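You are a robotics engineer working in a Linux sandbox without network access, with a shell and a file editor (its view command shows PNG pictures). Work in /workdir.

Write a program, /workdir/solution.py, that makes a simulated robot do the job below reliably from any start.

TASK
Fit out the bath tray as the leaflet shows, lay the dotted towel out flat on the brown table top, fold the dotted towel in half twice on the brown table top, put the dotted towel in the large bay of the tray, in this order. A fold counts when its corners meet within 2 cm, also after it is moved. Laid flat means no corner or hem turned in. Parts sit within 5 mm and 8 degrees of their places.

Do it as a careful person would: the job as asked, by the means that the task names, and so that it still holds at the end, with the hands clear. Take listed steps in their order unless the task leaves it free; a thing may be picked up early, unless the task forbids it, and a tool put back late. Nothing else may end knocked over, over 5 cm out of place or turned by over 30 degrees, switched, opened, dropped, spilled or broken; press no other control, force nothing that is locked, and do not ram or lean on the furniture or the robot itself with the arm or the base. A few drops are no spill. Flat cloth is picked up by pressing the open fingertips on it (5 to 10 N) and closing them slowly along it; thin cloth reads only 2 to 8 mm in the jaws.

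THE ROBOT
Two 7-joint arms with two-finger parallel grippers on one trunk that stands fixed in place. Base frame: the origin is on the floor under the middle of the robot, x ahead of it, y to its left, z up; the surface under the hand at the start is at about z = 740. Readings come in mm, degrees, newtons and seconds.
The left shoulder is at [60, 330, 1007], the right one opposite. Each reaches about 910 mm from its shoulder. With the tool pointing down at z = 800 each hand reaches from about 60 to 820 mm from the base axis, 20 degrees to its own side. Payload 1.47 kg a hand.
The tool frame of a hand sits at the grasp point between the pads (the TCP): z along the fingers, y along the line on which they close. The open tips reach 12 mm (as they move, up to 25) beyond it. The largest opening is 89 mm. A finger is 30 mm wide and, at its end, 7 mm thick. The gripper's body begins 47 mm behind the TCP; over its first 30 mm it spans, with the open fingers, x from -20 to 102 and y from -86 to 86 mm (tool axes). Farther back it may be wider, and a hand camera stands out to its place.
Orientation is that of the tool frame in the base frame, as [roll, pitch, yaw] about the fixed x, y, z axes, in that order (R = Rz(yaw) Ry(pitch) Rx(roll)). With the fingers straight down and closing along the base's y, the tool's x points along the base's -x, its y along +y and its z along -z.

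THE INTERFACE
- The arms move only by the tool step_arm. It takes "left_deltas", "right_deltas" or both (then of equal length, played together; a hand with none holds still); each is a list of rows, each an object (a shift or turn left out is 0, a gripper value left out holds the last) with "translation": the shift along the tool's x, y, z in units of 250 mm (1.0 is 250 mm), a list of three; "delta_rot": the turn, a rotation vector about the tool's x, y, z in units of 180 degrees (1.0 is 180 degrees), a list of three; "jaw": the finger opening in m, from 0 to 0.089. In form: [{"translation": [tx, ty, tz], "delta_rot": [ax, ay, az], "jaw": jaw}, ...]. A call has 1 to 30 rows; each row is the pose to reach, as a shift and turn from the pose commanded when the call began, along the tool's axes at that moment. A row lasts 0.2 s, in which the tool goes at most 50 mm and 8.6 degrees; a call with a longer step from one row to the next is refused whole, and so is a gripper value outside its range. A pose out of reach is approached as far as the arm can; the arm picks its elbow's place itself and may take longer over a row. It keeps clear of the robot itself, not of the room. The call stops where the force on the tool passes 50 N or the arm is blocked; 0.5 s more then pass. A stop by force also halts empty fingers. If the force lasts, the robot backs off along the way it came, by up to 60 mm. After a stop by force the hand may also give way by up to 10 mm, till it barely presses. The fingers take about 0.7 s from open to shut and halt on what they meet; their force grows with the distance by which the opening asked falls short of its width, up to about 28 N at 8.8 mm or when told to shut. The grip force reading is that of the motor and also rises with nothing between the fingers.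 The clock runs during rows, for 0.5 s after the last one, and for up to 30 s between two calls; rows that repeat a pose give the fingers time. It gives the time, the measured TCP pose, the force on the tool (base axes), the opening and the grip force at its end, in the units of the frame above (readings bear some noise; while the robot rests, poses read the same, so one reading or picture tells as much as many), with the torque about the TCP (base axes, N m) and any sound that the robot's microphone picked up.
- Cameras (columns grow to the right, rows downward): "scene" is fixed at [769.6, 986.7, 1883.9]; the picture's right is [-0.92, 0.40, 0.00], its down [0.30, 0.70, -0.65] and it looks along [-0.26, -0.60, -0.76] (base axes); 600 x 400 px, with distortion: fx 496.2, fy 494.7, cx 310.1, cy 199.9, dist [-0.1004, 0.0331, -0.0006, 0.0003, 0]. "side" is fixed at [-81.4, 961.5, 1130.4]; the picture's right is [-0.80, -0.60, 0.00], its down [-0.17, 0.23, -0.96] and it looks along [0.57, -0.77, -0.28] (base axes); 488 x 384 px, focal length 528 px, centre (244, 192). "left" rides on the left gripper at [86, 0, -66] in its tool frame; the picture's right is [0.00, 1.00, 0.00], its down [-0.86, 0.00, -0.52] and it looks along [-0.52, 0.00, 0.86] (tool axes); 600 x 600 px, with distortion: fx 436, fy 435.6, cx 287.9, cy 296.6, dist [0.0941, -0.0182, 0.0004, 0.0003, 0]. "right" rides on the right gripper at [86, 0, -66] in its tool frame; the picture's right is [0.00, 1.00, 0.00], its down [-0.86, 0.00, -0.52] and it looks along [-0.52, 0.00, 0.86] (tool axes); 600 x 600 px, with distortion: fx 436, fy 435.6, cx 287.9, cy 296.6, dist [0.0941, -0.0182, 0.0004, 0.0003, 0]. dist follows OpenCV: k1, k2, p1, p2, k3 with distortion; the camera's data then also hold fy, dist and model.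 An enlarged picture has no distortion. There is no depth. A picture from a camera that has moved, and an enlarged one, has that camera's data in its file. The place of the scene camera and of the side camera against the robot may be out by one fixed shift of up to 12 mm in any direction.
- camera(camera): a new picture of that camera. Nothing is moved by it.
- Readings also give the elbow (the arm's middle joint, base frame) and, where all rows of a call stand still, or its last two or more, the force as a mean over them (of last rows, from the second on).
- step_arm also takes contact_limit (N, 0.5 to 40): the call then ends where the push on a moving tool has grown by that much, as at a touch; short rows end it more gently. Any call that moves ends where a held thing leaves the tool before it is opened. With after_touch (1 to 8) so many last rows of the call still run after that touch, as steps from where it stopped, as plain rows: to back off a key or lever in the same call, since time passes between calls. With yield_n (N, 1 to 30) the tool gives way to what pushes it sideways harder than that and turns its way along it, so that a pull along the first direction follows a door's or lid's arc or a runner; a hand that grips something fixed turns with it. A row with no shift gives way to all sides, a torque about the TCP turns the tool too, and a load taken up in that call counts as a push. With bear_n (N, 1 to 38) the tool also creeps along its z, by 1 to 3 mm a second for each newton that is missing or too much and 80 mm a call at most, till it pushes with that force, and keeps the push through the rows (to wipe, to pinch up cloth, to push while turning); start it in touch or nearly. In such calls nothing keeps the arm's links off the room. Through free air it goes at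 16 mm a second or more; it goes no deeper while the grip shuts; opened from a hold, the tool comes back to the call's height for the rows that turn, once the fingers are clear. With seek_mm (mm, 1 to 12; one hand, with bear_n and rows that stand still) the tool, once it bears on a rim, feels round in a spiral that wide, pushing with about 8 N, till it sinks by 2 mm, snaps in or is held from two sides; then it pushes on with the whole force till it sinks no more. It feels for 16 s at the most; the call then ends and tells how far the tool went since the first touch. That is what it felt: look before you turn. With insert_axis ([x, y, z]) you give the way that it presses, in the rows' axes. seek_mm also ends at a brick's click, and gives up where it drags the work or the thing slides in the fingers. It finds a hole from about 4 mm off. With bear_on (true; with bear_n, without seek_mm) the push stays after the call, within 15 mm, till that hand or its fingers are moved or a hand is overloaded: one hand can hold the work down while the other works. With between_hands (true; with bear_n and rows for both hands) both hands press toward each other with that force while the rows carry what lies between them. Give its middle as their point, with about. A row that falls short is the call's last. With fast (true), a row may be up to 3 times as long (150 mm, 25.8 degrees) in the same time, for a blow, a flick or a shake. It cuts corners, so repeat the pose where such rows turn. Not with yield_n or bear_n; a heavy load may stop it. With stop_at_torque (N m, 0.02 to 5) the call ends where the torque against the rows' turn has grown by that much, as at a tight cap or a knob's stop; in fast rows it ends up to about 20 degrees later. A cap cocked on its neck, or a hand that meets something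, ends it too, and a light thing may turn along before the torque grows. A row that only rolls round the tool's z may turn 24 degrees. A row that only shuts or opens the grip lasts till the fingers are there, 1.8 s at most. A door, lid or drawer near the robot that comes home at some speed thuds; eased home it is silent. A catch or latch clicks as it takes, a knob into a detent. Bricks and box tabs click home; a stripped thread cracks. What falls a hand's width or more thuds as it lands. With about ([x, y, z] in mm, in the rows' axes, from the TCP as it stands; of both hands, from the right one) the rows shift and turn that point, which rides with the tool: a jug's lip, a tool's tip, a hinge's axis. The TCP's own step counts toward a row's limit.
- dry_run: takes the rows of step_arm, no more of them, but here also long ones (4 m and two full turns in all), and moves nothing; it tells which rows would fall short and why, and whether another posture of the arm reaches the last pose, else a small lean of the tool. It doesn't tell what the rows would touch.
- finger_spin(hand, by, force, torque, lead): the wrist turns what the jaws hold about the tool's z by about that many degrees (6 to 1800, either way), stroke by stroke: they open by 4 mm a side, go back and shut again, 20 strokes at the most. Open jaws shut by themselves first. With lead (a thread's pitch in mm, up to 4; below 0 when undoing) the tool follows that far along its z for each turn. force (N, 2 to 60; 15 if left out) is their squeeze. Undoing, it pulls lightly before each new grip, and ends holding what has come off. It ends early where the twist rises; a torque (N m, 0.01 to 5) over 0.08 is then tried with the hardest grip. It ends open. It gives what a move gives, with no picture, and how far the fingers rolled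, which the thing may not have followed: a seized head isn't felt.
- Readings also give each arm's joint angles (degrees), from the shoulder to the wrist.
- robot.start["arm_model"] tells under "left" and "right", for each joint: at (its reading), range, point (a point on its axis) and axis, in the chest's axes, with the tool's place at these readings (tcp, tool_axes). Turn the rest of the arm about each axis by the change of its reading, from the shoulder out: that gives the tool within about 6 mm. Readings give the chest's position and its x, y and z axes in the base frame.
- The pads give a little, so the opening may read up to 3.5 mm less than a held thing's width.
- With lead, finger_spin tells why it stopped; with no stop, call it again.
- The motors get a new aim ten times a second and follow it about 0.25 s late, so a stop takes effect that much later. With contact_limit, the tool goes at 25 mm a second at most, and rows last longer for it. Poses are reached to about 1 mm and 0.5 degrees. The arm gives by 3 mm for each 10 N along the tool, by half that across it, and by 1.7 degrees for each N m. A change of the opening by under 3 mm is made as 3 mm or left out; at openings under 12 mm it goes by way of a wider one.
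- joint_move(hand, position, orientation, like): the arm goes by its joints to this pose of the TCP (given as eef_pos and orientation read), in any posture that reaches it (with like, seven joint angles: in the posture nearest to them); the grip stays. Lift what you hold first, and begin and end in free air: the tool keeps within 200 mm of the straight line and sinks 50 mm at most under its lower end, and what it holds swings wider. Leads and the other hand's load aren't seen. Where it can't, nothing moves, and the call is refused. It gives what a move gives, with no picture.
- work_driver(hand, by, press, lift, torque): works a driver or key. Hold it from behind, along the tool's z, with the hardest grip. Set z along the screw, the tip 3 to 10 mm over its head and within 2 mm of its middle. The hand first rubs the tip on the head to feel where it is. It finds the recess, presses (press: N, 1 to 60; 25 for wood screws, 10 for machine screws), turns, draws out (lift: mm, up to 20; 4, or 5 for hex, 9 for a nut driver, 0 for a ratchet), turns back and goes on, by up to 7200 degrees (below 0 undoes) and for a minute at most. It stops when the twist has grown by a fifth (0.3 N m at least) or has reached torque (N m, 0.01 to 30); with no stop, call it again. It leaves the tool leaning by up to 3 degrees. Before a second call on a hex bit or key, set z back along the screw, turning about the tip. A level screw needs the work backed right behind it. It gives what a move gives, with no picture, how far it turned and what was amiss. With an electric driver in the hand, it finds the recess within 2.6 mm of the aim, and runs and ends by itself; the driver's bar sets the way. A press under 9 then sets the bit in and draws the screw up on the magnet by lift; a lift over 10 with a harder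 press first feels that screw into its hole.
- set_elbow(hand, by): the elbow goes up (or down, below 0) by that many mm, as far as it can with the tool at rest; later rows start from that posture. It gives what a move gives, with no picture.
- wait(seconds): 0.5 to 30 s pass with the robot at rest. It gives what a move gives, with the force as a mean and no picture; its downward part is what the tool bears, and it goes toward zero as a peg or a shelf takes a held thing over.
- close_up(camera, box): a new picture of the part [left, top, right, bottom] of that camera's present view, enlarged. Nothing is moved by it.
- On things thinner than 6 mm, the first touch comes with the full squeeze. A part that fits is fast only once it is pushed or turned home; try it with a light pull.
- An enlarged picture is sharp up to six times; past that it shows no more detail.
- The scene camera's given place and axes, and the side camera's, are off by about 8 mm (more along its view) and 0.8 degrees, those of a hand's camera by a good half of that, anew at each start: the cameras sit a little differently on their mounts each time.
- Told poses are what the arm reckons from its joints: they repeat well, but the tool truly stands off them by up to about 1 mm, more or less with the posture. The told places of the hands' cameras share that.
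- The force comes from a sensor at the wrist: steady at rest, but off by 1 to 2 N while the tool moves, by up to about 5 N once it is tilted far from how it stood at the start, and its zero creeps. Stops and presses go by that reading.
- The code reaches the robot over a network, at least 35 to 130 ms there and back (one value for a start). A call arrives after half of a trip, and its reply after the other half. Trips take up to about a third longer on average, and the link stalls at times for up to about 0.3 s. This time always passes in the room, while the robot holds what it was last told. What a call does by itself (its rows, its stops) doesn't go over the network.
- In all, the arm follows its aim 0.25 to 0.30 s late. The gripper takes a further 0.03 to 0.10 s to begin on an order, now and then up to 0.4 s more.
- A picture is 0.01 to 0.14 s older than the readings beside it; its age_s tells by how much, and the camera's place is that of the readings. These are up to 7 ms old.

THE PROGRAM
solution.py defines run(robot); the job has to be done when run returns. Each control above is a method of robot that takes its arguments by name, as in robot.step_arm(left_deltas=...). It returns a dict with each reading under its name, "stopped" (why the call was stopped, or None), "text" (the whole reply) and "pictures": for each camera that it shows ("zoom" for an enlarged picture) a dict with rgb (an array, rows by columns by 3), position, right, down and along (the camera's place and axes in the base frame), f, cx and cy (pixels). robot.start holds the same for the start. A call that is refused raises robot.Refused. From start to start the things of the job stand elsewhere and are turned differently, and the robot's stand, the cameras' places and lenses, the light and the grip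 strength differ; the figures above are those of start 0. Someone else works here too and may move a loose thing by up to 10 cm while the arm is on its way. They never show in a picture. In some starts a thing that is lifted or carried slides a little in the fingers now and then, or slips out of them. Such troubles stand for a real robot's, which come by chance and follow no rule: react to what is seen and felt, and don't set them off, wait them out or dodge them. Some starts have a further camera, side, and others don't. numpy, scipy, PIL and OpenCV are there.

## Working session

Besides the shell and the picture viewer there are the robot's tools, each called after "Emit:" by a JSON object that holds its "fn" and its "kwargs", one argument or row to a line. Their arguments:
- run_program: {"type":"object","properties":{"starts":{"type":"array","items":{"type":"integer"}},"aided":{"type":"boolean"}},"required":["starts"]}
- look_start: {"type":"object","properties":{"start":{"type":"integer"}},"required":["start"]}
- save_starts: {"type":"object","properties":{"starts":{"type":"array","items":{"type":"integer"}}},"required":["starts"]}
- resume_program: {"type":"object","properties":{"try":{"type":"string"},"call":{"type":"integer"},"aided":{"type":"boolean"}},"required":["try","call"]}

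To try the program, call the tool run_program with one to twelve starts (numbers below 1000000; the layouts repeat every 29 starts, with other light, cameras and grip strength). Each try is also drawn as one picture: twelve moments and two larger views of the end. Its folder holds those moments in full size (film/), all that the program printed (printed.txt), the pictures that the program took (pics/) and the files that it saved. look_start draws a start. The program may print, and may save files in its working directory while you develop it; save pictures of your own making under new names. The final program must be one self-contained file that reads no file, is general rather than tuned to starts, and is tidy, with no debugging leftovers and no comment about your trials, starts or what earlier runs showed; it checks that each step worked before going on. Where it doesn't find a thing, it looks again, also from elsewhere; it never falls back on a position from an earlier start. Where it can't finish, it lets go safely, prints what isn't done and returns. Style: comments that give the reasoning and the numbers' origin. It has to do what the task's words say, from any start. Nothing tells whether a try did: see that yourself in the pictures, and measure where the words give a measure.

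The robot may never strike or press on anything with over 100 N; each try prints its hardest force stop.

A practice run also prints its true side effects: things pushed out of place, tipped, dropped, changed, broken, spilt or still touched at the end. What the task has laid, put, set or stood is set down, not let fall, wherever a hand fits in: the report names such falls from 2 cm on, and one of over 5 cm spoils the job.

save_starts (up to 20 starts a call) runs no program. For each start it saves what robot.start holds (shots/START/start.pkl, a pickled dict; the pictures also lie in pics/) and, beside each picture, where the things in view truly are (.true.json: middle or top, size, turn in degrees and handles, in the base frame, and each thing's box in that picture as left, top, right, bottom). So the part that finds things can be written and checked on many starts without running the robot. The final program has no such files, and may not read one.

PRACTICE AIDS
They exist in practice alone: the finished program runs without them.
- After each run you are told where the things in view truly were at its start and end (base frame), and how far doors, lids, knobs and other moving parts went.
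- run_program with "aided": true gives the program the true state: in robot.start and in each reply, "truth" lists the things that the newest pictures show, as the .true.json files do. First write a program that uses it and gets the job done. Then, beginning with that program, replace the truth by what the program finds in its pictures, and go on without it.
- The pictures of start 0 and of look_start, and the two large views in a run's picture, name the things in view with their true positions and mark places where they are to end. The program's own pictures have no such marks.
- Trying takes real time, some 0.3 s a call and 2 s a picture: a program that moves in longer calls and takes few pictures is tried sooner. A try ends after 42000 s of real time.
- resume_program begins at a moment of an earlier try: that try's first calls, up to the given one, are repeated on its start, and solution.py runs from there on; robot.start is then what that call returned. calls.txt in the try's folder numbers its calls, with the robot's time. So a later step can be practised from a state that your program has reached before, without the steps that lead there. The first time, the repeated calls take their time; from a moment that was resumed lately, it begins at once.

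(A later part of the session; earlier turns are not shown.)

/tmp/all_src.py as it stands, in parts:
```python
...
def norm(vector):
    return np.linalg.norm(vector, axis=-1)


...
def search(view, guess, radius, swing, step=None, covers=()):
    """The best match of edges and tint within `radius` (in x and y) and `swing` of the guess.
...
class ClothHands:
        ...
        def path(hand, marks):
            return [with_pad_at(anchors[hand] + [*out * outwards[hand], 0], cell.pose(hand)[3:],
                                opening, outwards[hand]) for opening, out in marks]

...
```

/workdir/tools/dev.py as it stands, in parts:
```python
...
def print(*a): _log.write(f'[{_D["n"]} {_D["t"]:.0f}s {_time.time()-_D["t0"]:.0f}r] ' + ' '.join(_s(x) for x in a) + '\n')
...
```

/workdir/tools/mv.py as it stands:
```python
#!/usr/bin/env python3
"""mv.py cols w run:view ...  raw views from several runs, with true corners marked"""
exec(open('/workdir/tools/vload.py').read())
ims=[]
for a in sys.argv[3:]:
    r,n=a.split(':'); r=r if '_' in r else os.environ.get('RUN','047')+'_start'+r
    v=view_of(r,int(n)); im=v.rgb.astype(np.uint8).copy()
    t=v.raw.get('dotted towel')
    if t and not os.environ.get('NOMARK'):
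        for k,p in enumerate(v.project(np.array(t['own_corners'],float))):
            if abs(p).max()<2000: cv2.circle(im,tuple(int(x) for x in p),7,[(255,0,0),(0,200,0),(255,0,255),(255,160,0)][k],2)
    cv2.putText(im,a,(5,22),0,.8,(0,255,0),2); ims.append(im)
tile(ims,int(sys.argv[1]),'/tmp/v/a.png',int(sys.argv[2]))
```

```bash
cd /workdir && ls runs | grep "^05[0-4]"; cut -c1-240 exp/r7.py | head -30; cut -c1-240 exp/r8.py | head -30; for d in runs/05[0-3]_*; do echo $d; grep -h "PEEK\|take_by_faces\|PINCHED" $d/log.txt | cut -c1-190 | head -14; done
```

```text
050_start304
051_start304
052_start304
053_start304
054_start304
def run(robot):
    global ZOOM
    cell = Cell(robot); load_state(cell, f'/workdir/runs/{"016" if START == 18 else "012"}_start{START}/state.pkl'); f = Folder(cell); cell.heap = np.empty((0, 3))
    f.centre = np.array(true('dotted towel')['centre'][:2], float); f.unstroked = [2, 3]; cell.view_tray = lambda: None
    f.run()
_carry = Folder.carry
def carry(self, ways, step=30):
    global ZOOM
    _D['hangs'] = k = _D.get('hangs', 0) + 1; ZOOM = 250 if len(ways) == 2 else 150; n = 4 if len(ways['right' if 'right' in ways else 'left']) > 7 else 2
    [self.cell.look(h) for h in ways]; _carry(self, {h: w[:n] for h, w in ways.items()}, step); pk(self.cell, f'hung{k}'); _carry(self, {h: w[n:] for h, w in ways.items()}, step); [self.cell.look(h) for h in ways]; print('PEEK laid', _tw())
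Folder.carry = carry
def release(f, hand, outward, by, lift=True):
    cell = f.cell; p = cell.pose(hand); P = f.touch({hand: tip_pose(hand, at_height(fingertips(p), TABLE), p[3])})[hand]
    ops = np.r_[0, np.linspace(0, by, 5), by, by]
    cell.play({hand: [shifted(P, [*outward * o / 2, tip_length(o) - tip_length(0) - 3 + .4 * (k % 2)]) for k, o in enumerate(ops)]}, ops)
    cell.move({hand: shifted(cell.pose(hand), 60 * UP)}); cell.look(hand); print('PEEK released', _tw())
def run(robot):
    cell = Cell(robot); load_state(cell, f'/workdir/runs/016_start{START}/state.pkl'); f = Folder(cell); cell.heap = np.empty((0, 3))
    f.centre = np.array(true('dotted towel')['centre'][:2], float); cell.view_tray = lambda: None
    f.aim = lambda pinch, leeway: (cell.travel(pinch.hand, pinch.hover, OPEN), pinch)[1]
    def nip(hand, k, opening, bite, facing):
        peek(cell, 'before'); C = tcorners()[:, :2]; tip = Tip(C[k], unit(C[[k - 1, (k + 1) % 4]] - C[k]).sum(0))
        p = Pinch(hand, tip, facing, opening, bite); cell.travel(hand, p.hover, OPEN); f.close_on([p]); cell.look(hand); print('PEEK held', fingertips(cell.pose(hand)), _tw()); return p
    for opening, bite in ((34, 44), (50, 60)):
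        p = nip('right', 0, opening, bite, 1)
        if f.holds: release(f, 'right', -p.inward, opening); f.holds = {}
    # flip with the old sweep on the near corners, which brings c1 to the near right, curled up
    global corner_pinch
    new = corner_pinch; corner_pinch = lambda hand, tip, facing: Pinch(hand, tip, facing, 46, 36) if hand == 'right' else Pinch(hand, tip, facing, 46, 56)
    f.spread(); F = f.overview(520).frame(); f.stroke({'right': F[0]}); f.stroke({'left': F[3]}); f.overview(520)
    for opening, bite in ((34, 44), (50, 60)):
        p = nip('right', 1, opening, bite - 3, 1)
        if f.holds: release(f, 'right', -p.inward, opening); f.holds = {}
    f.overview(520)
runs/050_start304
[3 853s 6r] > take_by_faces [<pt 315,49 a-45 s1.00 f1.0>] [right:S[<pt 265,-31 a2 s1.00 f1.0>,-1] l45 b26] 747.6
[14 883s 53r] PEEK shut w 10.2
[18 888s 74r] PEEK regrip 0 45 0 w 10.9
[18 888s 74r] PEEK after [[467,55,748],[449,59,751],[460,52,741],[463,51,742]] gap 18.7 xy 18.4
[22 898s 110r] PEEK regrip 0 22 0 w 9.0
[22 898s 110r] PEEK after [[461,51,749],[440,56,751],[455,50,741],[457,49,742]] gap 21.7 xy 21.6
[26 904s 143r] PEEK regrip 12 45 0 w 4.5
[26 904s 143r] PEEK after [[467,50,749],[443,56,751],[461,49,741],[463,48,741]] gap 24.8 xy 24.7
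[32 925s 231r] PEEK end [[379,-450,756],[403,-458,758],[383,-457,747],[382,-450,749]] gap 25.4 xy 25.3
runs/051_start304
[5 856s 17r] PEEK ironed [[524,55,747],[510,57,752],[516,52,741],[519,51,742]] gap 15.0 xy 14.1
[8 863s 23r] > take_by_faces [<pt 315,49 a-45 s1.00 f1.0>] [right:S[<pt 265,-31 a2 s1.00 f1.0>,-1] l45 b26] 747.6
[13 877s 42r] PEEK tipped [[533,57,747],[519,58,752],[525,54,741],[528,53,742]] gap 14.9 xy 14.0
[23 899s 79r] PEEK shut w 9.3 [[479,55,748],[463,57,751],[472,52,741],[474,51,742]] gap 16.4 xy 16.1
[29 919s 155r] PEEK end [[365,-467,753],[397,-482,755],[378,-465,747],[368,-455,747]] gap 40.4 xy 39.6
runs/052_start304
[13 876s 51r] > take_by_faces [<pt 321,59 a-45 s1.00 f1.0>] [right:S[<pt 261,-24 a-1 s1.00 f1.0>,-1] l45 b26] 747.6
[24 903s 101r] PEEK shut w 11.5 [[254,-92,726],[258,-106,743],[279,-100,715],[264,-88,726]] gap 35.5 xy 26.2
[30 916s 166r] PEEK laid [[580,-307,759],[570,-296,767],[370,-430,748],[569,-314,762]] gap 243.6 xy 243.4
[34 924s 180r] PEEK end [[581,-299,747],[572,-298,761],[370,-430,748],[573,-309,747]] gap 248.4 xy 248.4
runs/053_start304
[13 876s 53r] > take_by_faces [<pt 309,59 a-45 s1.00 f1.0>] [right:S[<pt 271,-24 a-2 s1.00 f1.0>,-1] l45 b22] 747.6
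[24 901s 98r] PEEK shut w 4.8 [[266,-102,752],[277,-108,755],[272,-98,743],[270,-97,743]] gap 17.7 xy 13.0
[30 915s 181r] PEEK laid [[572,-303,783],[557,-292,781],[571,-312,771],[570,-310,776]] gap 26.4 xy 24.4
[34 922s 194r] PEEK end [[583,-301,753],[567,-292,759],[578,-309,747],[581,-308,747]] gap 24.4 xy 21.3
```

```bash
cd /workdir && python3 - <<'E' > /tmp/a.txt
import re,sys
for s in range(464,476):
    L=open(f'/workdir/runs/060_start{s}/log.txt').read().split('\n'); on=False; k=0; info=[]
    for l in L:
        if '> unfold' in l and not on: on=True; skip=True; continue
        m=re.search(r'PINCHED (.*)',l)
        if on and m: info.append(m[1].replace('right','r').replace('left','l'))
        if on and ' TOP ' in l:
            if skip: skip=False; continue
            print(f"{s}:{re.search(r'view(\d+)',l)[1]}",end=' '); k+=1; info.append('|')
            if k==3: break
    print(s,*info,file=sys.stderr)
E
RUN=060 python3 tools/mv.py 9 220 $(cat /tmp/a.txt)
```

```text
464 {r:3.6} | {l:3.2} | {l:2.4} |
465 {r:3.6} | {r:2.4} {l:2.0} | {l:2.8} {r:46.4} {r:19.2} |
466 {r:4.5} | {l:3.8} {r:3.2} | {l:3.2} {r:2.9} |
467 {r:2.4} | {r:2.4} {l:2.9} | |
468 {r:3.3} | {r:7.8} {l:1.9} | {l:2.2} {r:3.7} |
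469 {r:4.0} | {r:3.2} {l:2.4} | {l:2.0} {r:3.6} |
470 {r:3.2} | {r:2.3} {l:2.3} | |
471 {r:3.6} | {l:1.6} | {l:2.1} {r:2.1} |
472 {r:3.2} | {l:1.9} {r:2.9} | {l:1.9} |
473 {r:4.3} | {r:4.0} {l:2.3} | |
474 {r:3.5} | {r:2.9} {l:2.6} | {r:3.2} {l:2.6} |
475 {r:3.2} | {l:2.8} {r:3.2} | {l:2.3} {r:3.2} |
```

View /tmp/v/a.png

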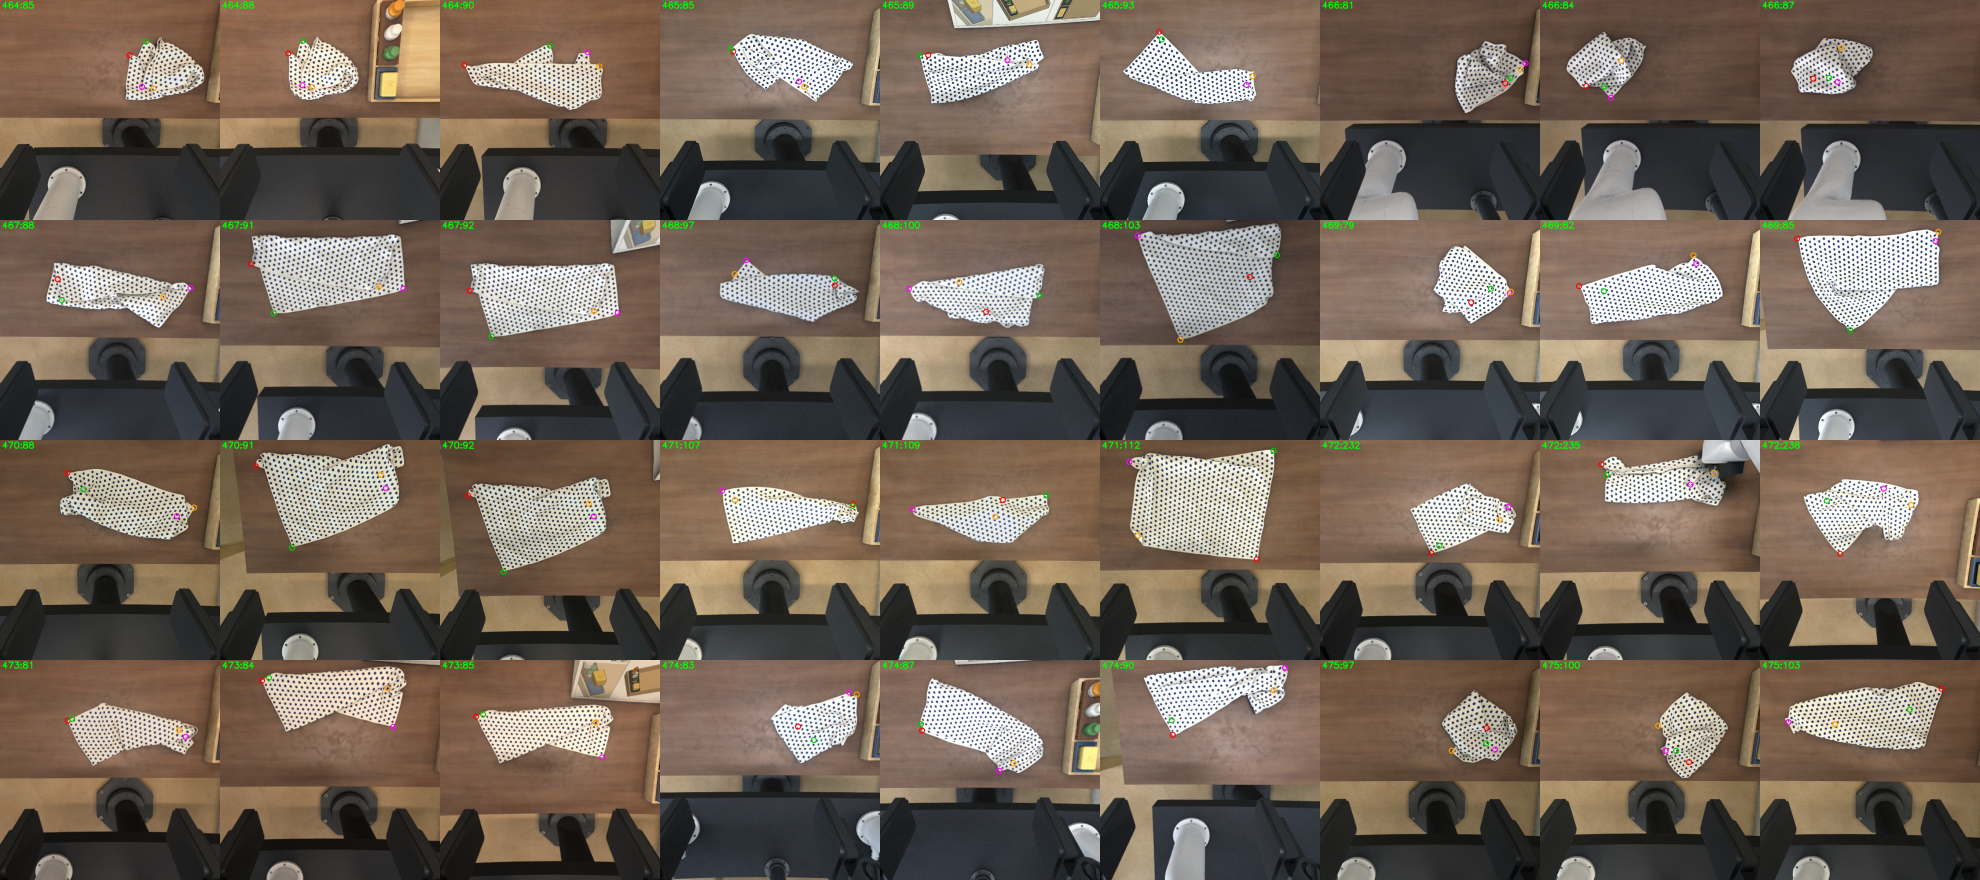

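```bash
cd /workdir && python3 - <<'E'
import re,glob,numpy as np,os,ast
res=[]
for d in sorted(glob.glob('runs/04[6-9]_*')+glob.glob('runs/05[5-9]_*')+glob.glob('runs/060_*')):
    if not os.path.exists(d+'/log.txt'): continue
    L=open(d+'/log.txt').read().split('\n'); pos={}; freed=[]; take=None; lay=False; c=None; unf=False
    for l in L:
        for m in re.finditer(r' ([lr])\d+ \[(-?[\d.]+),(-?[\d.]+),',l):
            if '  . ' in l: pos[m[1]]=np.array([float(m[2]),float(m[3])])
        m=re.search(r'TOP view(\d+) area (\S+) (\[\[.*?\]\]) open',l)
        if m: c=np.array(eval(m[3]),float); area=float(m[2])
        if '> unfold' in l: unf=True
        if '> lay_open' in l: lay=True; freed=[]; prev=span
        m=re.search(r'> let_go (\w)',l)
        if m: freed.append(m[1])
        m=re.search(r'> take (\w)\w+:\[<(\S+) (-?\d+),(-?\d+) a(\S+)',l)
        if m and unf:
            unf=False
            if area<0.35: print('nip',d[5:],round(np.linalg.norm(c[:,:2]-[int(m[3]),int(m[4])],axis=1).min()),end='; ')
        if m and lay and len(freed)==1:
            k='l' if m[1]=='r' else 'r'; v=pos[k]-[int(m[3]),int(m[4])]; v/=np.linalg.norm(v); a=np.radians(float(m[5]))
            s={'C+':1,'C-':-1}.get(m[2],0); u=lambda t:np.array([np.cos(t),np.sin(t)])
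            take=(m[2][0],round(u(a-s*np.pi/4)@v,2),round(u(a+s*np.pi/4)@v,2),prev)
        if m: lay=False
        m=re.search(r'STRETCHED (\d+)',l)
        if m:
            span=int(m[1])
            if take: res.append((*take,span,d[5:8]+d[-4:])); take=None
print()
print('short toward keeper',[(r[3],r[4],r[5]) for r in res if r[0]=='C' and r[2]>.85])
print('long toward keeper',sorted(r[4] for r in res if r[0]=='C' and r[1]>.85))
print('neither',[(r[3],r[4]) for r in res if r[0]=='C' and max(r[1:3])<=.85])
print('points',[(r[3],r[4]) for r in res if r[0]=='p'])
E
grep -n "def moved\|def riding" -A7 src/b_models.py; grep -n "def obstacles" -A14 src/e_cell.py; cat src/z_run.py
```

```text
nip 047_start292 11; nip 048_start297 135; nip 048_start304 186; nip 048_start310 25; nip 048_start310 134; nip 048_start310 24; nip 048_start310 124; nip 048_start310 152; nip 048_start310 83; nip 048_start310 457; nip 048_start316 194; nip 048_start316 194; nip 048_start316 193; nip 048_start320 190; nip 055_start325 135; nip 055_start330 156; nip 055_start335 23; nip 057_start357 160; nip 058_start409 15; nip 058_start425 183; nip 058_start426 17; nip 060_start464 157; nip 060_start465 96; nip 060_start466 10; nip 060_start467 22; nip 060_start468 134; nip 060_start469 16; nip 060_start470 17; nip 060_start471 140; nip 060_start472 16; nip 060_start473 139; nip 060_start474 139; nip 060_start475 141; 
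short toward keeper [(439, 196, '047t283'), (440, 196, '047t287'), (439, 247, '047t288'), (440, 251, '047t295'), (400, 244, '048t297'), (400, 235, '048t304'), (255, 439, '048t311'), (439, 267, '048t311'), (439, 262, '055t325'), (437, 248, '055t333'), (439, 263, '059t457'), (439, 250, '060t469'), (439, 241, '060t469')]
long toward keeper [262, 287, 313, 325, 327, 331, 337, 338, 339, 340, 340, 340, 340, 340, 341, 343, 344, 346, 346, 347, 347, 347, 348, 348, 348, 348, 348, 348, 348, 348, 349, 349, 349, 349, 349, 351, 351, 352, 352, 352, 353, 353, 353, 354, 354, 354, 354, 355, 356, 357, 357, 359, 359, 361, 361, 361, 361, 362, 363, 363, 363, 363, 364, 364, 364, 365, 365, 365, 366, 367, 373, 375, 375, 378, 385, 397, 438, 439, 439, 439, 439, 440, 440, 440]
neither [(266, 440), (299, 434), (418, 438), (430, 439), (303, 438), (441, 440), (440, 438), (250, 438), (403, 440)]
points [(440, 341), (303, 438), (438, 336), (440, 330), (440, 360), (440, 258), (301, 373), (411, 242), (262, 424), (440, 372), (439, 355), (311, 376), (434, 244), (244, 413), (422, 263), (439, 352), (412, 366), (404, 376), (299, 440), (440, 296), (440, 334), (441, 440), (440, 340), (246, 364), (299, 438), (438, 174), (235, 431), (439, 344), (438, 339), (243, 440), (439, 400), (440, 186), (271, 415), (415, 363), (439, 311), (304, 439), (439, 220), (296, 411), (439, 357), (438, 344), (263, 403), (403, 349), (248, 260), (439, 280), (439, 315), (440, 365), (416, 316), (316, 417), (439, 337), (282, 349), (283, 441), (441, 345), (439, 366), (439, 336), (440, 439), (440, 363), (438, 440), (440, 345), (311, 400), (400, 264), (440, 290), (440, 362), (438, 359), (307, 426), (290, 295), (427, 435), (435, 267), (268, 354), (310, 411), (411, 248), (273, 327), (440, 362), (439, 344)]
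159:    def moved(self, shift, spin=(0, 0, 0)):
160-        return Thing(self.shape, self.centre + shift, turn(spin) @ self.axes, self.sunk)
161-
162:    def riding(self, before, after):
163-        """Where this is once what it sits in has gone from one place to another."""
164-        return Thing(self.shape, after.world(before.local(self.centre)),
165-                     after.axes @ before.axes.T @ self.axes, self.sunk)
75:    def obstacles(self, *but):
76-        skins = [thing.skin for shape, thing in self.things.items() if shape not in but]
77-        return np.vstack([SHOULDERS, self.leaflet, self.walls, *skins])
78-
79-    def hand_parts(self, hand):
80-        return hand_parts(self.pose(hand), self.opening(hand))
81-
82-    def load_at(self, hand, pose):
83-        load, axes = self.loads[hand], tool_axes(pose)
84-        return Thing(load.shape, pose[:3] + axes @ load.centre, axes @ load.axes)
85-
86-    def routes(self, hand, start, goal):
87-        """Ways from one pose to another: straight, then ever higher and farther round.
88-
89-        With a load, round is better than over: what slips from low down mostly stays standing.


def run(robot):
    cell = Cell(robot)
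    for _ in range(3):
        try:
            cell.survey()
            break
        except TROUBLES as trouble:
            print(f'Trying again: {trouble}.')
    else:
        print('Not done: the table could not be surveyed, so nothing was touched.')
        return
    for shape in Fitter(cell).fit_out():
        print(f'Not done: the {shape.name} is not in its place.')
    if not Folder(cell).run():
        print('Not done: the towel does not lie folded in the large bay.')
```

```bash
cd /workdir; wc -l src/*.py; cat src/f_parts.py
```

```text
   238 src/a_rig.py
   165 src/b_models.py
   256 src/c_vision.py
   113 src/d_scene.py
   408 src/e_cell.py
   385 src/f_parts.py
   210 src/g_cloth.py
   456 src/h_towel.py
   628 src/i_fold.py
    17 src/z_run.py
  2876 total


# ---------------------------------------------------------------------------------------------
# Fitting out the tray
# ---------------------------------------------------------------------------------------------

# The leaflet's steps in its order: the part, what it goes into, where its middle then is in
# that thing's axes, and how deep it goes in.
LEAFLET_STEPS = ((STAND, TRAY, (47.1, 108, 10), 36),
                 (GREEN, STAND, (-HOLE_PITCH, 0, 20), 50),
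                 (PLAIN, STAND, (0, 0, 20), 50),
                 (ORANGE, STAND, (HOLE_PITCH, 0, 20), 50),
                 (DISH, TRAY, (-78.4, 108, 10), 36),
                 (SOAP, DISH, (0, 0, 30), 8))

# How far below a part's top the fingertips go. It leaves some 22 mm of pad for a part that
# slides; the price is that the part sinks the last 2 to 10 mm into its seat by itself.
GRIP_DEPTH = {STAND: 23, DISH: 23, SOAP: 21, GREEN: 48, PLAIN: 48, ORANGE: 48}
HELD = (1, 1, 4, 0.3, 1.5, 0.5)         # how far a part may be from where the jaws took it


def carried(hand, grasp, part, goal):
    """The pose at which a part, taken with this grasp, stands at the goal."""
    spin = goal.axes @ part.axes.T
    place = goal.centre + spin @ (grasp[:3] - part.centre)
    return in_range(hand, pose_from(place, spin @ tool_axes(grasp), 0))


def settled(axes):
    """These axes, levelled so that the side that is lowest lies flat."""
    top = max([*axes.T, *-axes.T], key=lambda axis: axis[2])
    return Rotation.align_vectors([UP], [top])[0].as_matrix() @ axes


def width_in_jaws(part, pose):
    return part.shape.size[abs(tool_axes(pose)[:, 1] @ part.axes).argmax()]


def backed_off(pose, distance):
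    return shifted(pose, -distance * tool_axes(pose)[:, 2])


def hover_over(grasp):
    """Above the grasp, with the open fingertips higher than any part."""
    pose = backed_off(grasp, 45)
    return lifted_to(pose, max(pose[2], TABLE + 135))


class Fitter:
    """Puts the six parts into the tray.

    Only the right hand reaches the tray and mostly only the left one the parts, so the left
    hand sets each part down where the right one can take it.
    """

    def __init__(self, cell):
        self.cell = cell
        self.doubted = set()    # the parts that were once looked at anew for being unsure
        self.fitted = {TRAY}

    # Planning ----------------------------------------------------------------------------------

    def awkwardness(self, hand, pose, part, points):
        """A cost for having the open hand round a part at this pose; infinite if it cannot be."""
        if not (reachable(hand, pose) and reachable(hand, shifted(hover_over(pose), 50 * UP))):
            return np.inf
        opening = width_in_jaws(part, pose) + 8
        gap = min(clearance(pose, opening, points), clearance(hover_over(pose), OPEN, points),
                  clearance(pose, opening, self.cell.leaflet, floor=False) - 10)
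        on_cloth = clearance(pose, opening, self.cell.heap) < 3
        return np.inf if gap < 2 else (3 * max(17 - gap, 0) + 25 * on_cloth
                                       + 0.08 * abs(wrist_roll(hand, pose)))

    def grasps(self, hand, part, may_lean):
        """Costs and poses for taking an upright part, cheapest first."""
        shape = part.shape
        points = self.cell.obstacles(shape)
        spins = np.arange(0, 360, 90 if shape is SOAP and may_lean else shape.period or 15)
        pitches = range(-48, 49, 12) if may_lean else [0]
        rolls = range(-40, 41, 8) if may_lean and shape.period else [0]
        offsets = (0, 24, -24) if shape is STAND else [0]
        skews = (0, 20, -20) if may_lean and shape is SOAP else [0]     # the jaws turn it square
        found = []
        for spin, pitch, roll, offset, skew in grid(spins, pitches, rolls, offsets, skews):
            axes = part.axes @ turn(UP * (spin + skew)) @ turn([roll, 0, 0])
            axes = axes @ tool_axes([0, 0, 0, 0, pitch, 0])
            pad = part.world([offset, 0, shape.size[2] / 2 - GRIP_DEPTH[shape] + 6])
            if shape in (STAND, DISH) and may_lean:
                pad[2] -= 8         # room to spare on the table, for the higher of two tilted pads
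            pose = in_range(hand, pose_from(pad, axes, 0))
            width = width_in_jaws(part, pose)
            pose = backed_off(pose, tip_length(width) - 6)
            lowest = hand_parts(pose, width)[0][:, 2].min() - part.skin[:, 2].min()
            pose[2] += max(3 - lowest, 0)
            cost = self.awkwardness(hand, pose, part, points)
            if cost < np.inf and lowest > -6:
                cost += np.abs([pitch, roll, offset, skew]) @ [1, 2, 0.5, 3] + width - shape.size[1]
                found.append((cost, pose))
        return sorted(found, key=lambda pair: pair[0])[:12]

    def cheapest(self, hand, grasps, part, goals, points):
        """The best pair of a grasp and one of these goals, or None."""
        best = (np.inf, None)
        for (cost, grasp), goal in itertools.product(grasps, goals):
            if cost < best[0]:
                cost += self.awkwardness(hand, carried(hand, grasp, part, goal), goal, points)
                best = min(best, (cost, (grasp, goal)), key=lambda pair: pair[0])
        return best[1]

    def plan_fitting(self, part, seat, base):
        goals = [seat.moved(0, UP * spin) for spin in range(0, 360, part.shape.period or 15)]
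        points = self.cell.obstacles(part.shape, base, TRAY)
        return self.cheapest('right', self.grasps('right', part, False)[:4], part, goals, points)

    def free_places(self, shape, rest, *hands):
        """Ways to put a part on bare table within reach of these hands, roomiest first."""
        cell = self.cell
        points = np.vstack([cell.obstacles(shape), cell.heap])
        tree = cKDTree(points[:, :2])
        spots = grid(np.arange(max(cell.table_edge + 45, 300), 720, 15), np.arange(-240, 600, 15))
        for hand in hands:
            spots = spots[norm(spots - shoulder(hand)[:2]) < 670]
        room = np.minimum(tree.query(spots)[0], spots[:, 0] - cell.table_edge + 10)
        merit = np.minimum(room, 115) - 0.04 * norm(spots - cell.things[TRAY].centre[:2])
        for spot in spots[np.argsort(-merit)[:60]]:
            for yaw in sorted(range(-150, 181, 30), key=abs):
                place = Thing.on_table(shape, spot, turn(UP * yaw) @ rest)
                outline = place.skin[:, :2]
                if tree.query(outline)[0].min() > 14 and outline[:, 0].min() > cell.table_edge + 15:
                    yield place

    def plan_hand_over(self, part, seat, base):
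        points = self.cell.obstacles(part.shape)
        for hand in SIDE:
            grasps = self.grasps(hand, part, True)
            for place in self.free_places(part.shape, UPRIGHT, hand, 'right') if grasps else ():
                plan = self.cheapest(hand, grasps, part, [place], points)
                if plan and self.plan_fitting(place, seat, base):
                    return hand, *plan
        raise Trouble(f'no hand can take the {part.shape.name} where it stands')

    def tippings(self, part, pitches=(45, 55, 35)):
        """Hands and grasps that give a fallen part a quarter turn, and how it then rests.

        It is turned about the line of the jaws, so where that cannot right it at once, it is
        first stood on end. The fingers come aslant, between its present top and the next one;
        from more nearly above they can only take it elsewhere.
        """
        shape = part.shape
        points = self.cell.obstacles(shape)
        rests = [settled(turn(quarter * axis) @ part.axes) for quarter in (90, -90)
                 for axis, size in zip(part.axes.T, shape.size) if abs(axis[2]) < 0.5 and size < 70]
        rests = ([rest for rest in rests if rest[2, 2] > 0.9]
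                 or [rest for rest in rests if abs(rest[2, 0]) > 0.9])
        inset = np.maximum(shape.size / 2 - GRIP_DEPTH[shape] + 10, 0)
        for spin, pitch, rest, hand in itertools.product((0, 180), pitches, rests, SIDE):
            next_top, tipped = part.axes @ rest[2], pitch > 30
            pad = part.world((part.axes[2] + tipped * rest[2]) * inset)
            pose = in_range(hand, [*pad, angle_of(next_top) + spin, *-pitch * next_top[:2]])
            pose = backed_off(pose, tip_length(width_in_jaws(part, pose)) - 2)
            after = Thing.on_table(shape, part.centre, rest if tipped else settled(part.axes))
            if (self.awkwardness(hand, pose, part, points) < np.inf
                    and clearance(carried(hand, pose, part, after), OPEN, SHOULDERS) > 2):
                yield hand, pose, after.axes

    def plan_tipping(self, part):
        points = np.vstack([self.cell.obstacles(part.shape), self.cell.heap])
        for hand, grasp, rest in [*self.tippings(part), *self.tippings(part, (0, 25, -25, -45))]:
            for place in self.free_places(part.shape, rest, hand):
                if (self.cheapest(hand, [(0, grasp)], part, [place], points)
                        and (place.is_upright or any(self.tippings(place)))):
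                    return hand, grasp, place
        raise Trouble(f'no hand can stand the {part.shape.name} up where it lies')

    # Handling ----------------------------------------------------------------------------------

    def forget(self, shape, why):
        self.cell.lost[shape] = self.cell.things.pop(shape).centre
        return Trouble(why)

    def pick(self, hand, part, grasp):
        """Look once more from just above, then take the part and lift it."""
        cell, shape = self.cell, part.shape
        cell.park(OTHER[hand])
        cell.travel(hand, hover_over(grasp), OPEN)
        if not cell.recheck(cell.look(hand), shape):
            raise self.forget(shape, f'the {shape.name} is no longer where it was')
        seen = cell.things[shape]
        if norm(seen.skin - part.skin).max() > 12:
            raise Trouble(f'the {shape.name} has moved')
        grasp, width = carried(hand, grasp, part, seen), width_in_jaws(part, grasp)
        points = np.vstack([cell.obstacles(shape), cell.heap])
        spare = next((gap for gap in (30, 22, 14) if clearance(grasp, width + gap, points) > 3), 9)
        cell.grip(min(width + spare, OPEN), hand)
        cell.move({hand: backed_off(grasp, GRIP_DEPTH[shape] + 18)})
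        if cell.glide({hand: grasp}, step=5, contact_limit=8):
            raise self.forget(shape, f'the fingers met something on their way to the {shape.name}')
        # So close up a part may go unrecognised. The jaws tell if a bottle is gone, but not if
        # a long part has been shifted along them.
        if not cell.recheck(cell.look(hand), shape) and shape.period and shape not in self.doubted:
            self.doubted.add(shape)
            raise Trouble(f'the {shape.name} does not show between the fingers')
        if norm(cell.things[shape].centre - seen.centre) > 8:
            raise Trouble(f'the {shape.name} has moved between the fingers')
        cell.things[shape] = seen
        cell.grip(0, hand)
        if not -5 < cell.opening(hand) - width < 9:
            raise self.forget(shape, f'the jaws did not close on the {shape.name}')
        self.note_grip(hand, cell.things.pop(shape))
        cell.move({hand: shifted(cell.pose(hand), 22 * UP)})

    def note_grip(self, hand, part):
        """The jaws centre a part between them, and square a flat-sided one to themselves."""
        axes = self.cell.axes(hand)
        if part.period:
            across = part.axes[:, abs(axes[:, 1] @ part.axes).argmax()]
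            part = part.moved(0, UP * wrap(angle_of(axes[:, 1]) - angle_of(across), 180))
        centre = (part.centre - self.cell.place(hand)) @ axes
        if abs(axes[2, 1]) < 0.05:
            centre[1] = 0
        self.cell.loads[hand] = Thing(part.shape, centre, axes.T @ part.axes)

    def lower(self, hand, put, step):
        """Lower the load toward `put` till it bears; gives how far above `put` it stopped.

        A stop acts a good row late, and each millimetre too far presses with 3 N.
        """
        heights = np.arange(0, self.cell.place(hand)[2] - put[2] - step / 2, step)[::-1]
        path = [shifted(put, height * UP) for height in heights]
        self.cell.play({hand: path}, [None] * len(path), contact_limit=5)
        return self.cell.place(hand)[2] - put[2]

    def let_go(self, hand, part):
        """Open a little, rise along the fingers, and note where the part should now be."""
        cell = self.cell
        if cell.opening(hand) < 8:
            raise Trouble(f'the {part.shape.name} slipped out')
        cell.grip(min(cell.opening(hand) + 16, OPEN), hand)
        del cell.loads[hand]
        cell.things[part.shape] = part
        pose = cell.pose(hand)
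        cell.move({hand: [backed_off(pose, 45), hover_over(pose)]}, step=25)

    def set_down(self, hand, place):
        cell = self.cell
        put = carried(hand, cell.pose(hand), cell.load_at(hand, cell.pose(hand)), place)
        cell.travel(hand, shifted(put, 32 * UP))        # it may have slid by 25 in the jaws
        self.lower(hand, shifted(put, -2 * UP), 2.5)
        self.let_go(hand, place)

    def sight_seat(self, seat, base):
        """Measure the seat and the held part in one picture, so that the camera's error cancels.

        The picture is taken from over the large bay, as the part would hide its seat. Only the
        stand can be measured in the jaws: the other parts are glossy and mirror the tray.
        """
        cell = self.cell
        holder = cell.things[base]
        put = carried('right', cell.pose('right'), cell.load_at('right', cell.pose('right')), seat)
        aside = cell.things[TRAY].axes @ [-10, -65, seat.sunk + 30]
        cell.travel('right', off_the_stops('right', shifted(put, aside)))
        view, part = cell.look('right'), cell.load_at('right', cell.pose('right'))
        if part.shape is STAND:
            slid = best_of(confirm(view, part.moved(-slide * UP), 2, freedom=HELD)
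                           for slide in (0, 4, 8, 12, 16))
            part = slid if is_sure(slid, 1.5) else part
        seen = confirm(view, holder, 3, cell.covers(base), STILL, 0.1)
        if not is_sure(seen):
            why = f'the {base.name} is no longer where it was'
            if base is TRAY or self.fitted & {step[0] for step in LEAFLET_STEPS if step[1] is base}:
                raise Trouble(why)
            self.fitted.remove(base)        # its own step comes up again
            raise self.forget(base, why)
        # A poor match is only half believed.
        sighted = seat.riding(holder, seen)
        return part, sighted.moved((seat.centre - sighted.centre) / 2 * (not is_sure(seen, 1.25)))

    def insert(self, seat, base):
        """Put the right hand's part into its seat, which leaves under 1 mm of play a side."""
        cell = self.cell
        part, seat = self.sight_seat(seat, base)
        put = carried('right', cell.pose('right'), part, seat)
        mouth = put[2] + seat.sunk
        tips_clear = cell.things[base].skin[:, 2].max() + tip_length(cell.opening('right')) + 1
        put = lifted_to(put, max(put[2] - 1, tips_clear))
        cell.move({'right': lifted_to(put, mouth + 26)})
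        # A part that has slid in the jaws reaches the bottom early, but not as early as the rim.
        way_in = mouth - put[2]
        deep_enough = max(min(12, way_in - 2), way_in - 12)
        if self.lower('right', put, 2.5) > deep_enough:
            cell.call('step_arm', right_deltas=[{}] * 3, bear_n=4, seek_mm=4)
            # One side may have sunk in while the other still rests on the rim.
            tolerated = 6 if base is TRAY else max(deep_enough, 12)
            if self.lower('right', put, 2.5) > tolerated:
                raise Trouble(f'the {part.shape.name} does not go in')
        self.let_go('right', seat)

    # The steps ---------------------------------------------------------------------------------

    def seat(self, shape, base, place, depth):
        holder = self.cell.things[base]
        return Thing(shape, holder.world(place), holder.axes, depth)

    def is_seated(self, step):
        """Judge from slanting views, in which a part that sits high or askew seems shifted."""
        cell, (shape, base) = self.cell, step[:2]
        for heading in (165, 115):
            view = cell.view_tray(heading)
            seat = cell.things[shape] = self.seat(*step)
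            part = confirm(view, seat, 10, cell.covers(shape), least=0.4)
            # What it sits in has some play of its own, and may have been nudged.
            holder = confirm(view, cell.things[base], 8, cell.covers(base), least=0.2)
            seats = [seat] + [seat.riding(cell.things[base], holder)] * bool(is_sure(holder))
            if part.score > 0.58 and any(norm(part.centre - each.centre) < 4.5 for each in seats):
                return True
        cell.lost[shape] = cell.things.pop(shape).centre
        return False

    def advance(self, step):
        """Do the next thing for this step's part; tells if it is now in its seat."""
        cell, (shape, base) = self.cell, step[:2]
        if shape not in cell.things:
            # It may have slipped out of the jaws right into its seat.
            away = norm(cell.lost.get(shape, 0) - self.seat(*step).centre)
            if away < 99 and self.is_seated(step):
                return True
            cell.find(shape)
        part, seat = cell.things[shape], self.seat(*step)
        plan = part.is_upright and self.plan_fitting(part, seat, base)
        if plan:
            self.pick('right', part, plan[0])
            self.insert(plan[1], base)
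            return self.is_seated(step)
        hand, grasp, spot = (self.plan_hand_over(part, seat, base) if part.is_upright
                             else self.plan_tipping(part))
        self.pick(hand, part, grasp)
        self.set_down(hand, spot)
        return False

    def put_aside(self, hand):
        """Set the hand's load down on the side that is now lowest."""
        pose = self.cell.pose(hand)
        part = self.cell.load_at(hand, pose)
        points = self.cell.obstacles()
        for place in self.free_places(part.shape, settled(part.axes), hand):
            if self.cheapest(hand, [(0, pose)], part, [place], points):
                return self.set_down(hand, place)
        raise Trouble(f'there is no room to set the {part.shape.name} down')

    def recover(self):
        """Empty the hands and lift them clear."""
        cell = self.cell
        for hand in SIDE:
            if hand in cell.loads:
                cell.grip(0, hand)
                if cell.opening(hand) > 8:
                    if cell.place(hand)[2] < TABLE + 130:       # it may still be in its seat
                        cell.move({hand: shifted(cell.pose(hand), 60 * UP)}, step=20)
                    self.put_aside(hand)
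                else:
                    cell.lost[cell.loads.pop(hand).shape] = cell.place(hand)
            if cell.place(hand)[2] < TABLE + 130:
                cell.grip(min(cell.opening(hand) + 14, OPEN), hand)
                cell.glide({hand: hover_over(cell.pose(hand))})

    def fit_out(self):
        """Follow the leaflet's steps; gives the parts that could not be fitted."""
        tries, troubled = dict.fromkeys(PARTS, 12), False
        while steps := [step for step in LEAFLET_STEPS if step[0] not in self.fitted
                        and step[1] in self.fitted and tries[step[0]]]:
            shape = steps[0][0]
            tries[shape] -= 1
            try:
                if troubled:
                    self.recover()
                    self.cell.view_tray()
                troubled = False
                if self.advance(steps[0]):
                    self.fitted.add(shape)
            except TROUBLES as trouble:
                print(f'Trying again: {trouble}.')
                troubled = True
        with contextlib.suppress(*TROUBLES):
            self.recover()
        return [shape for shape in PARTS if shape not in self.fitted]
```

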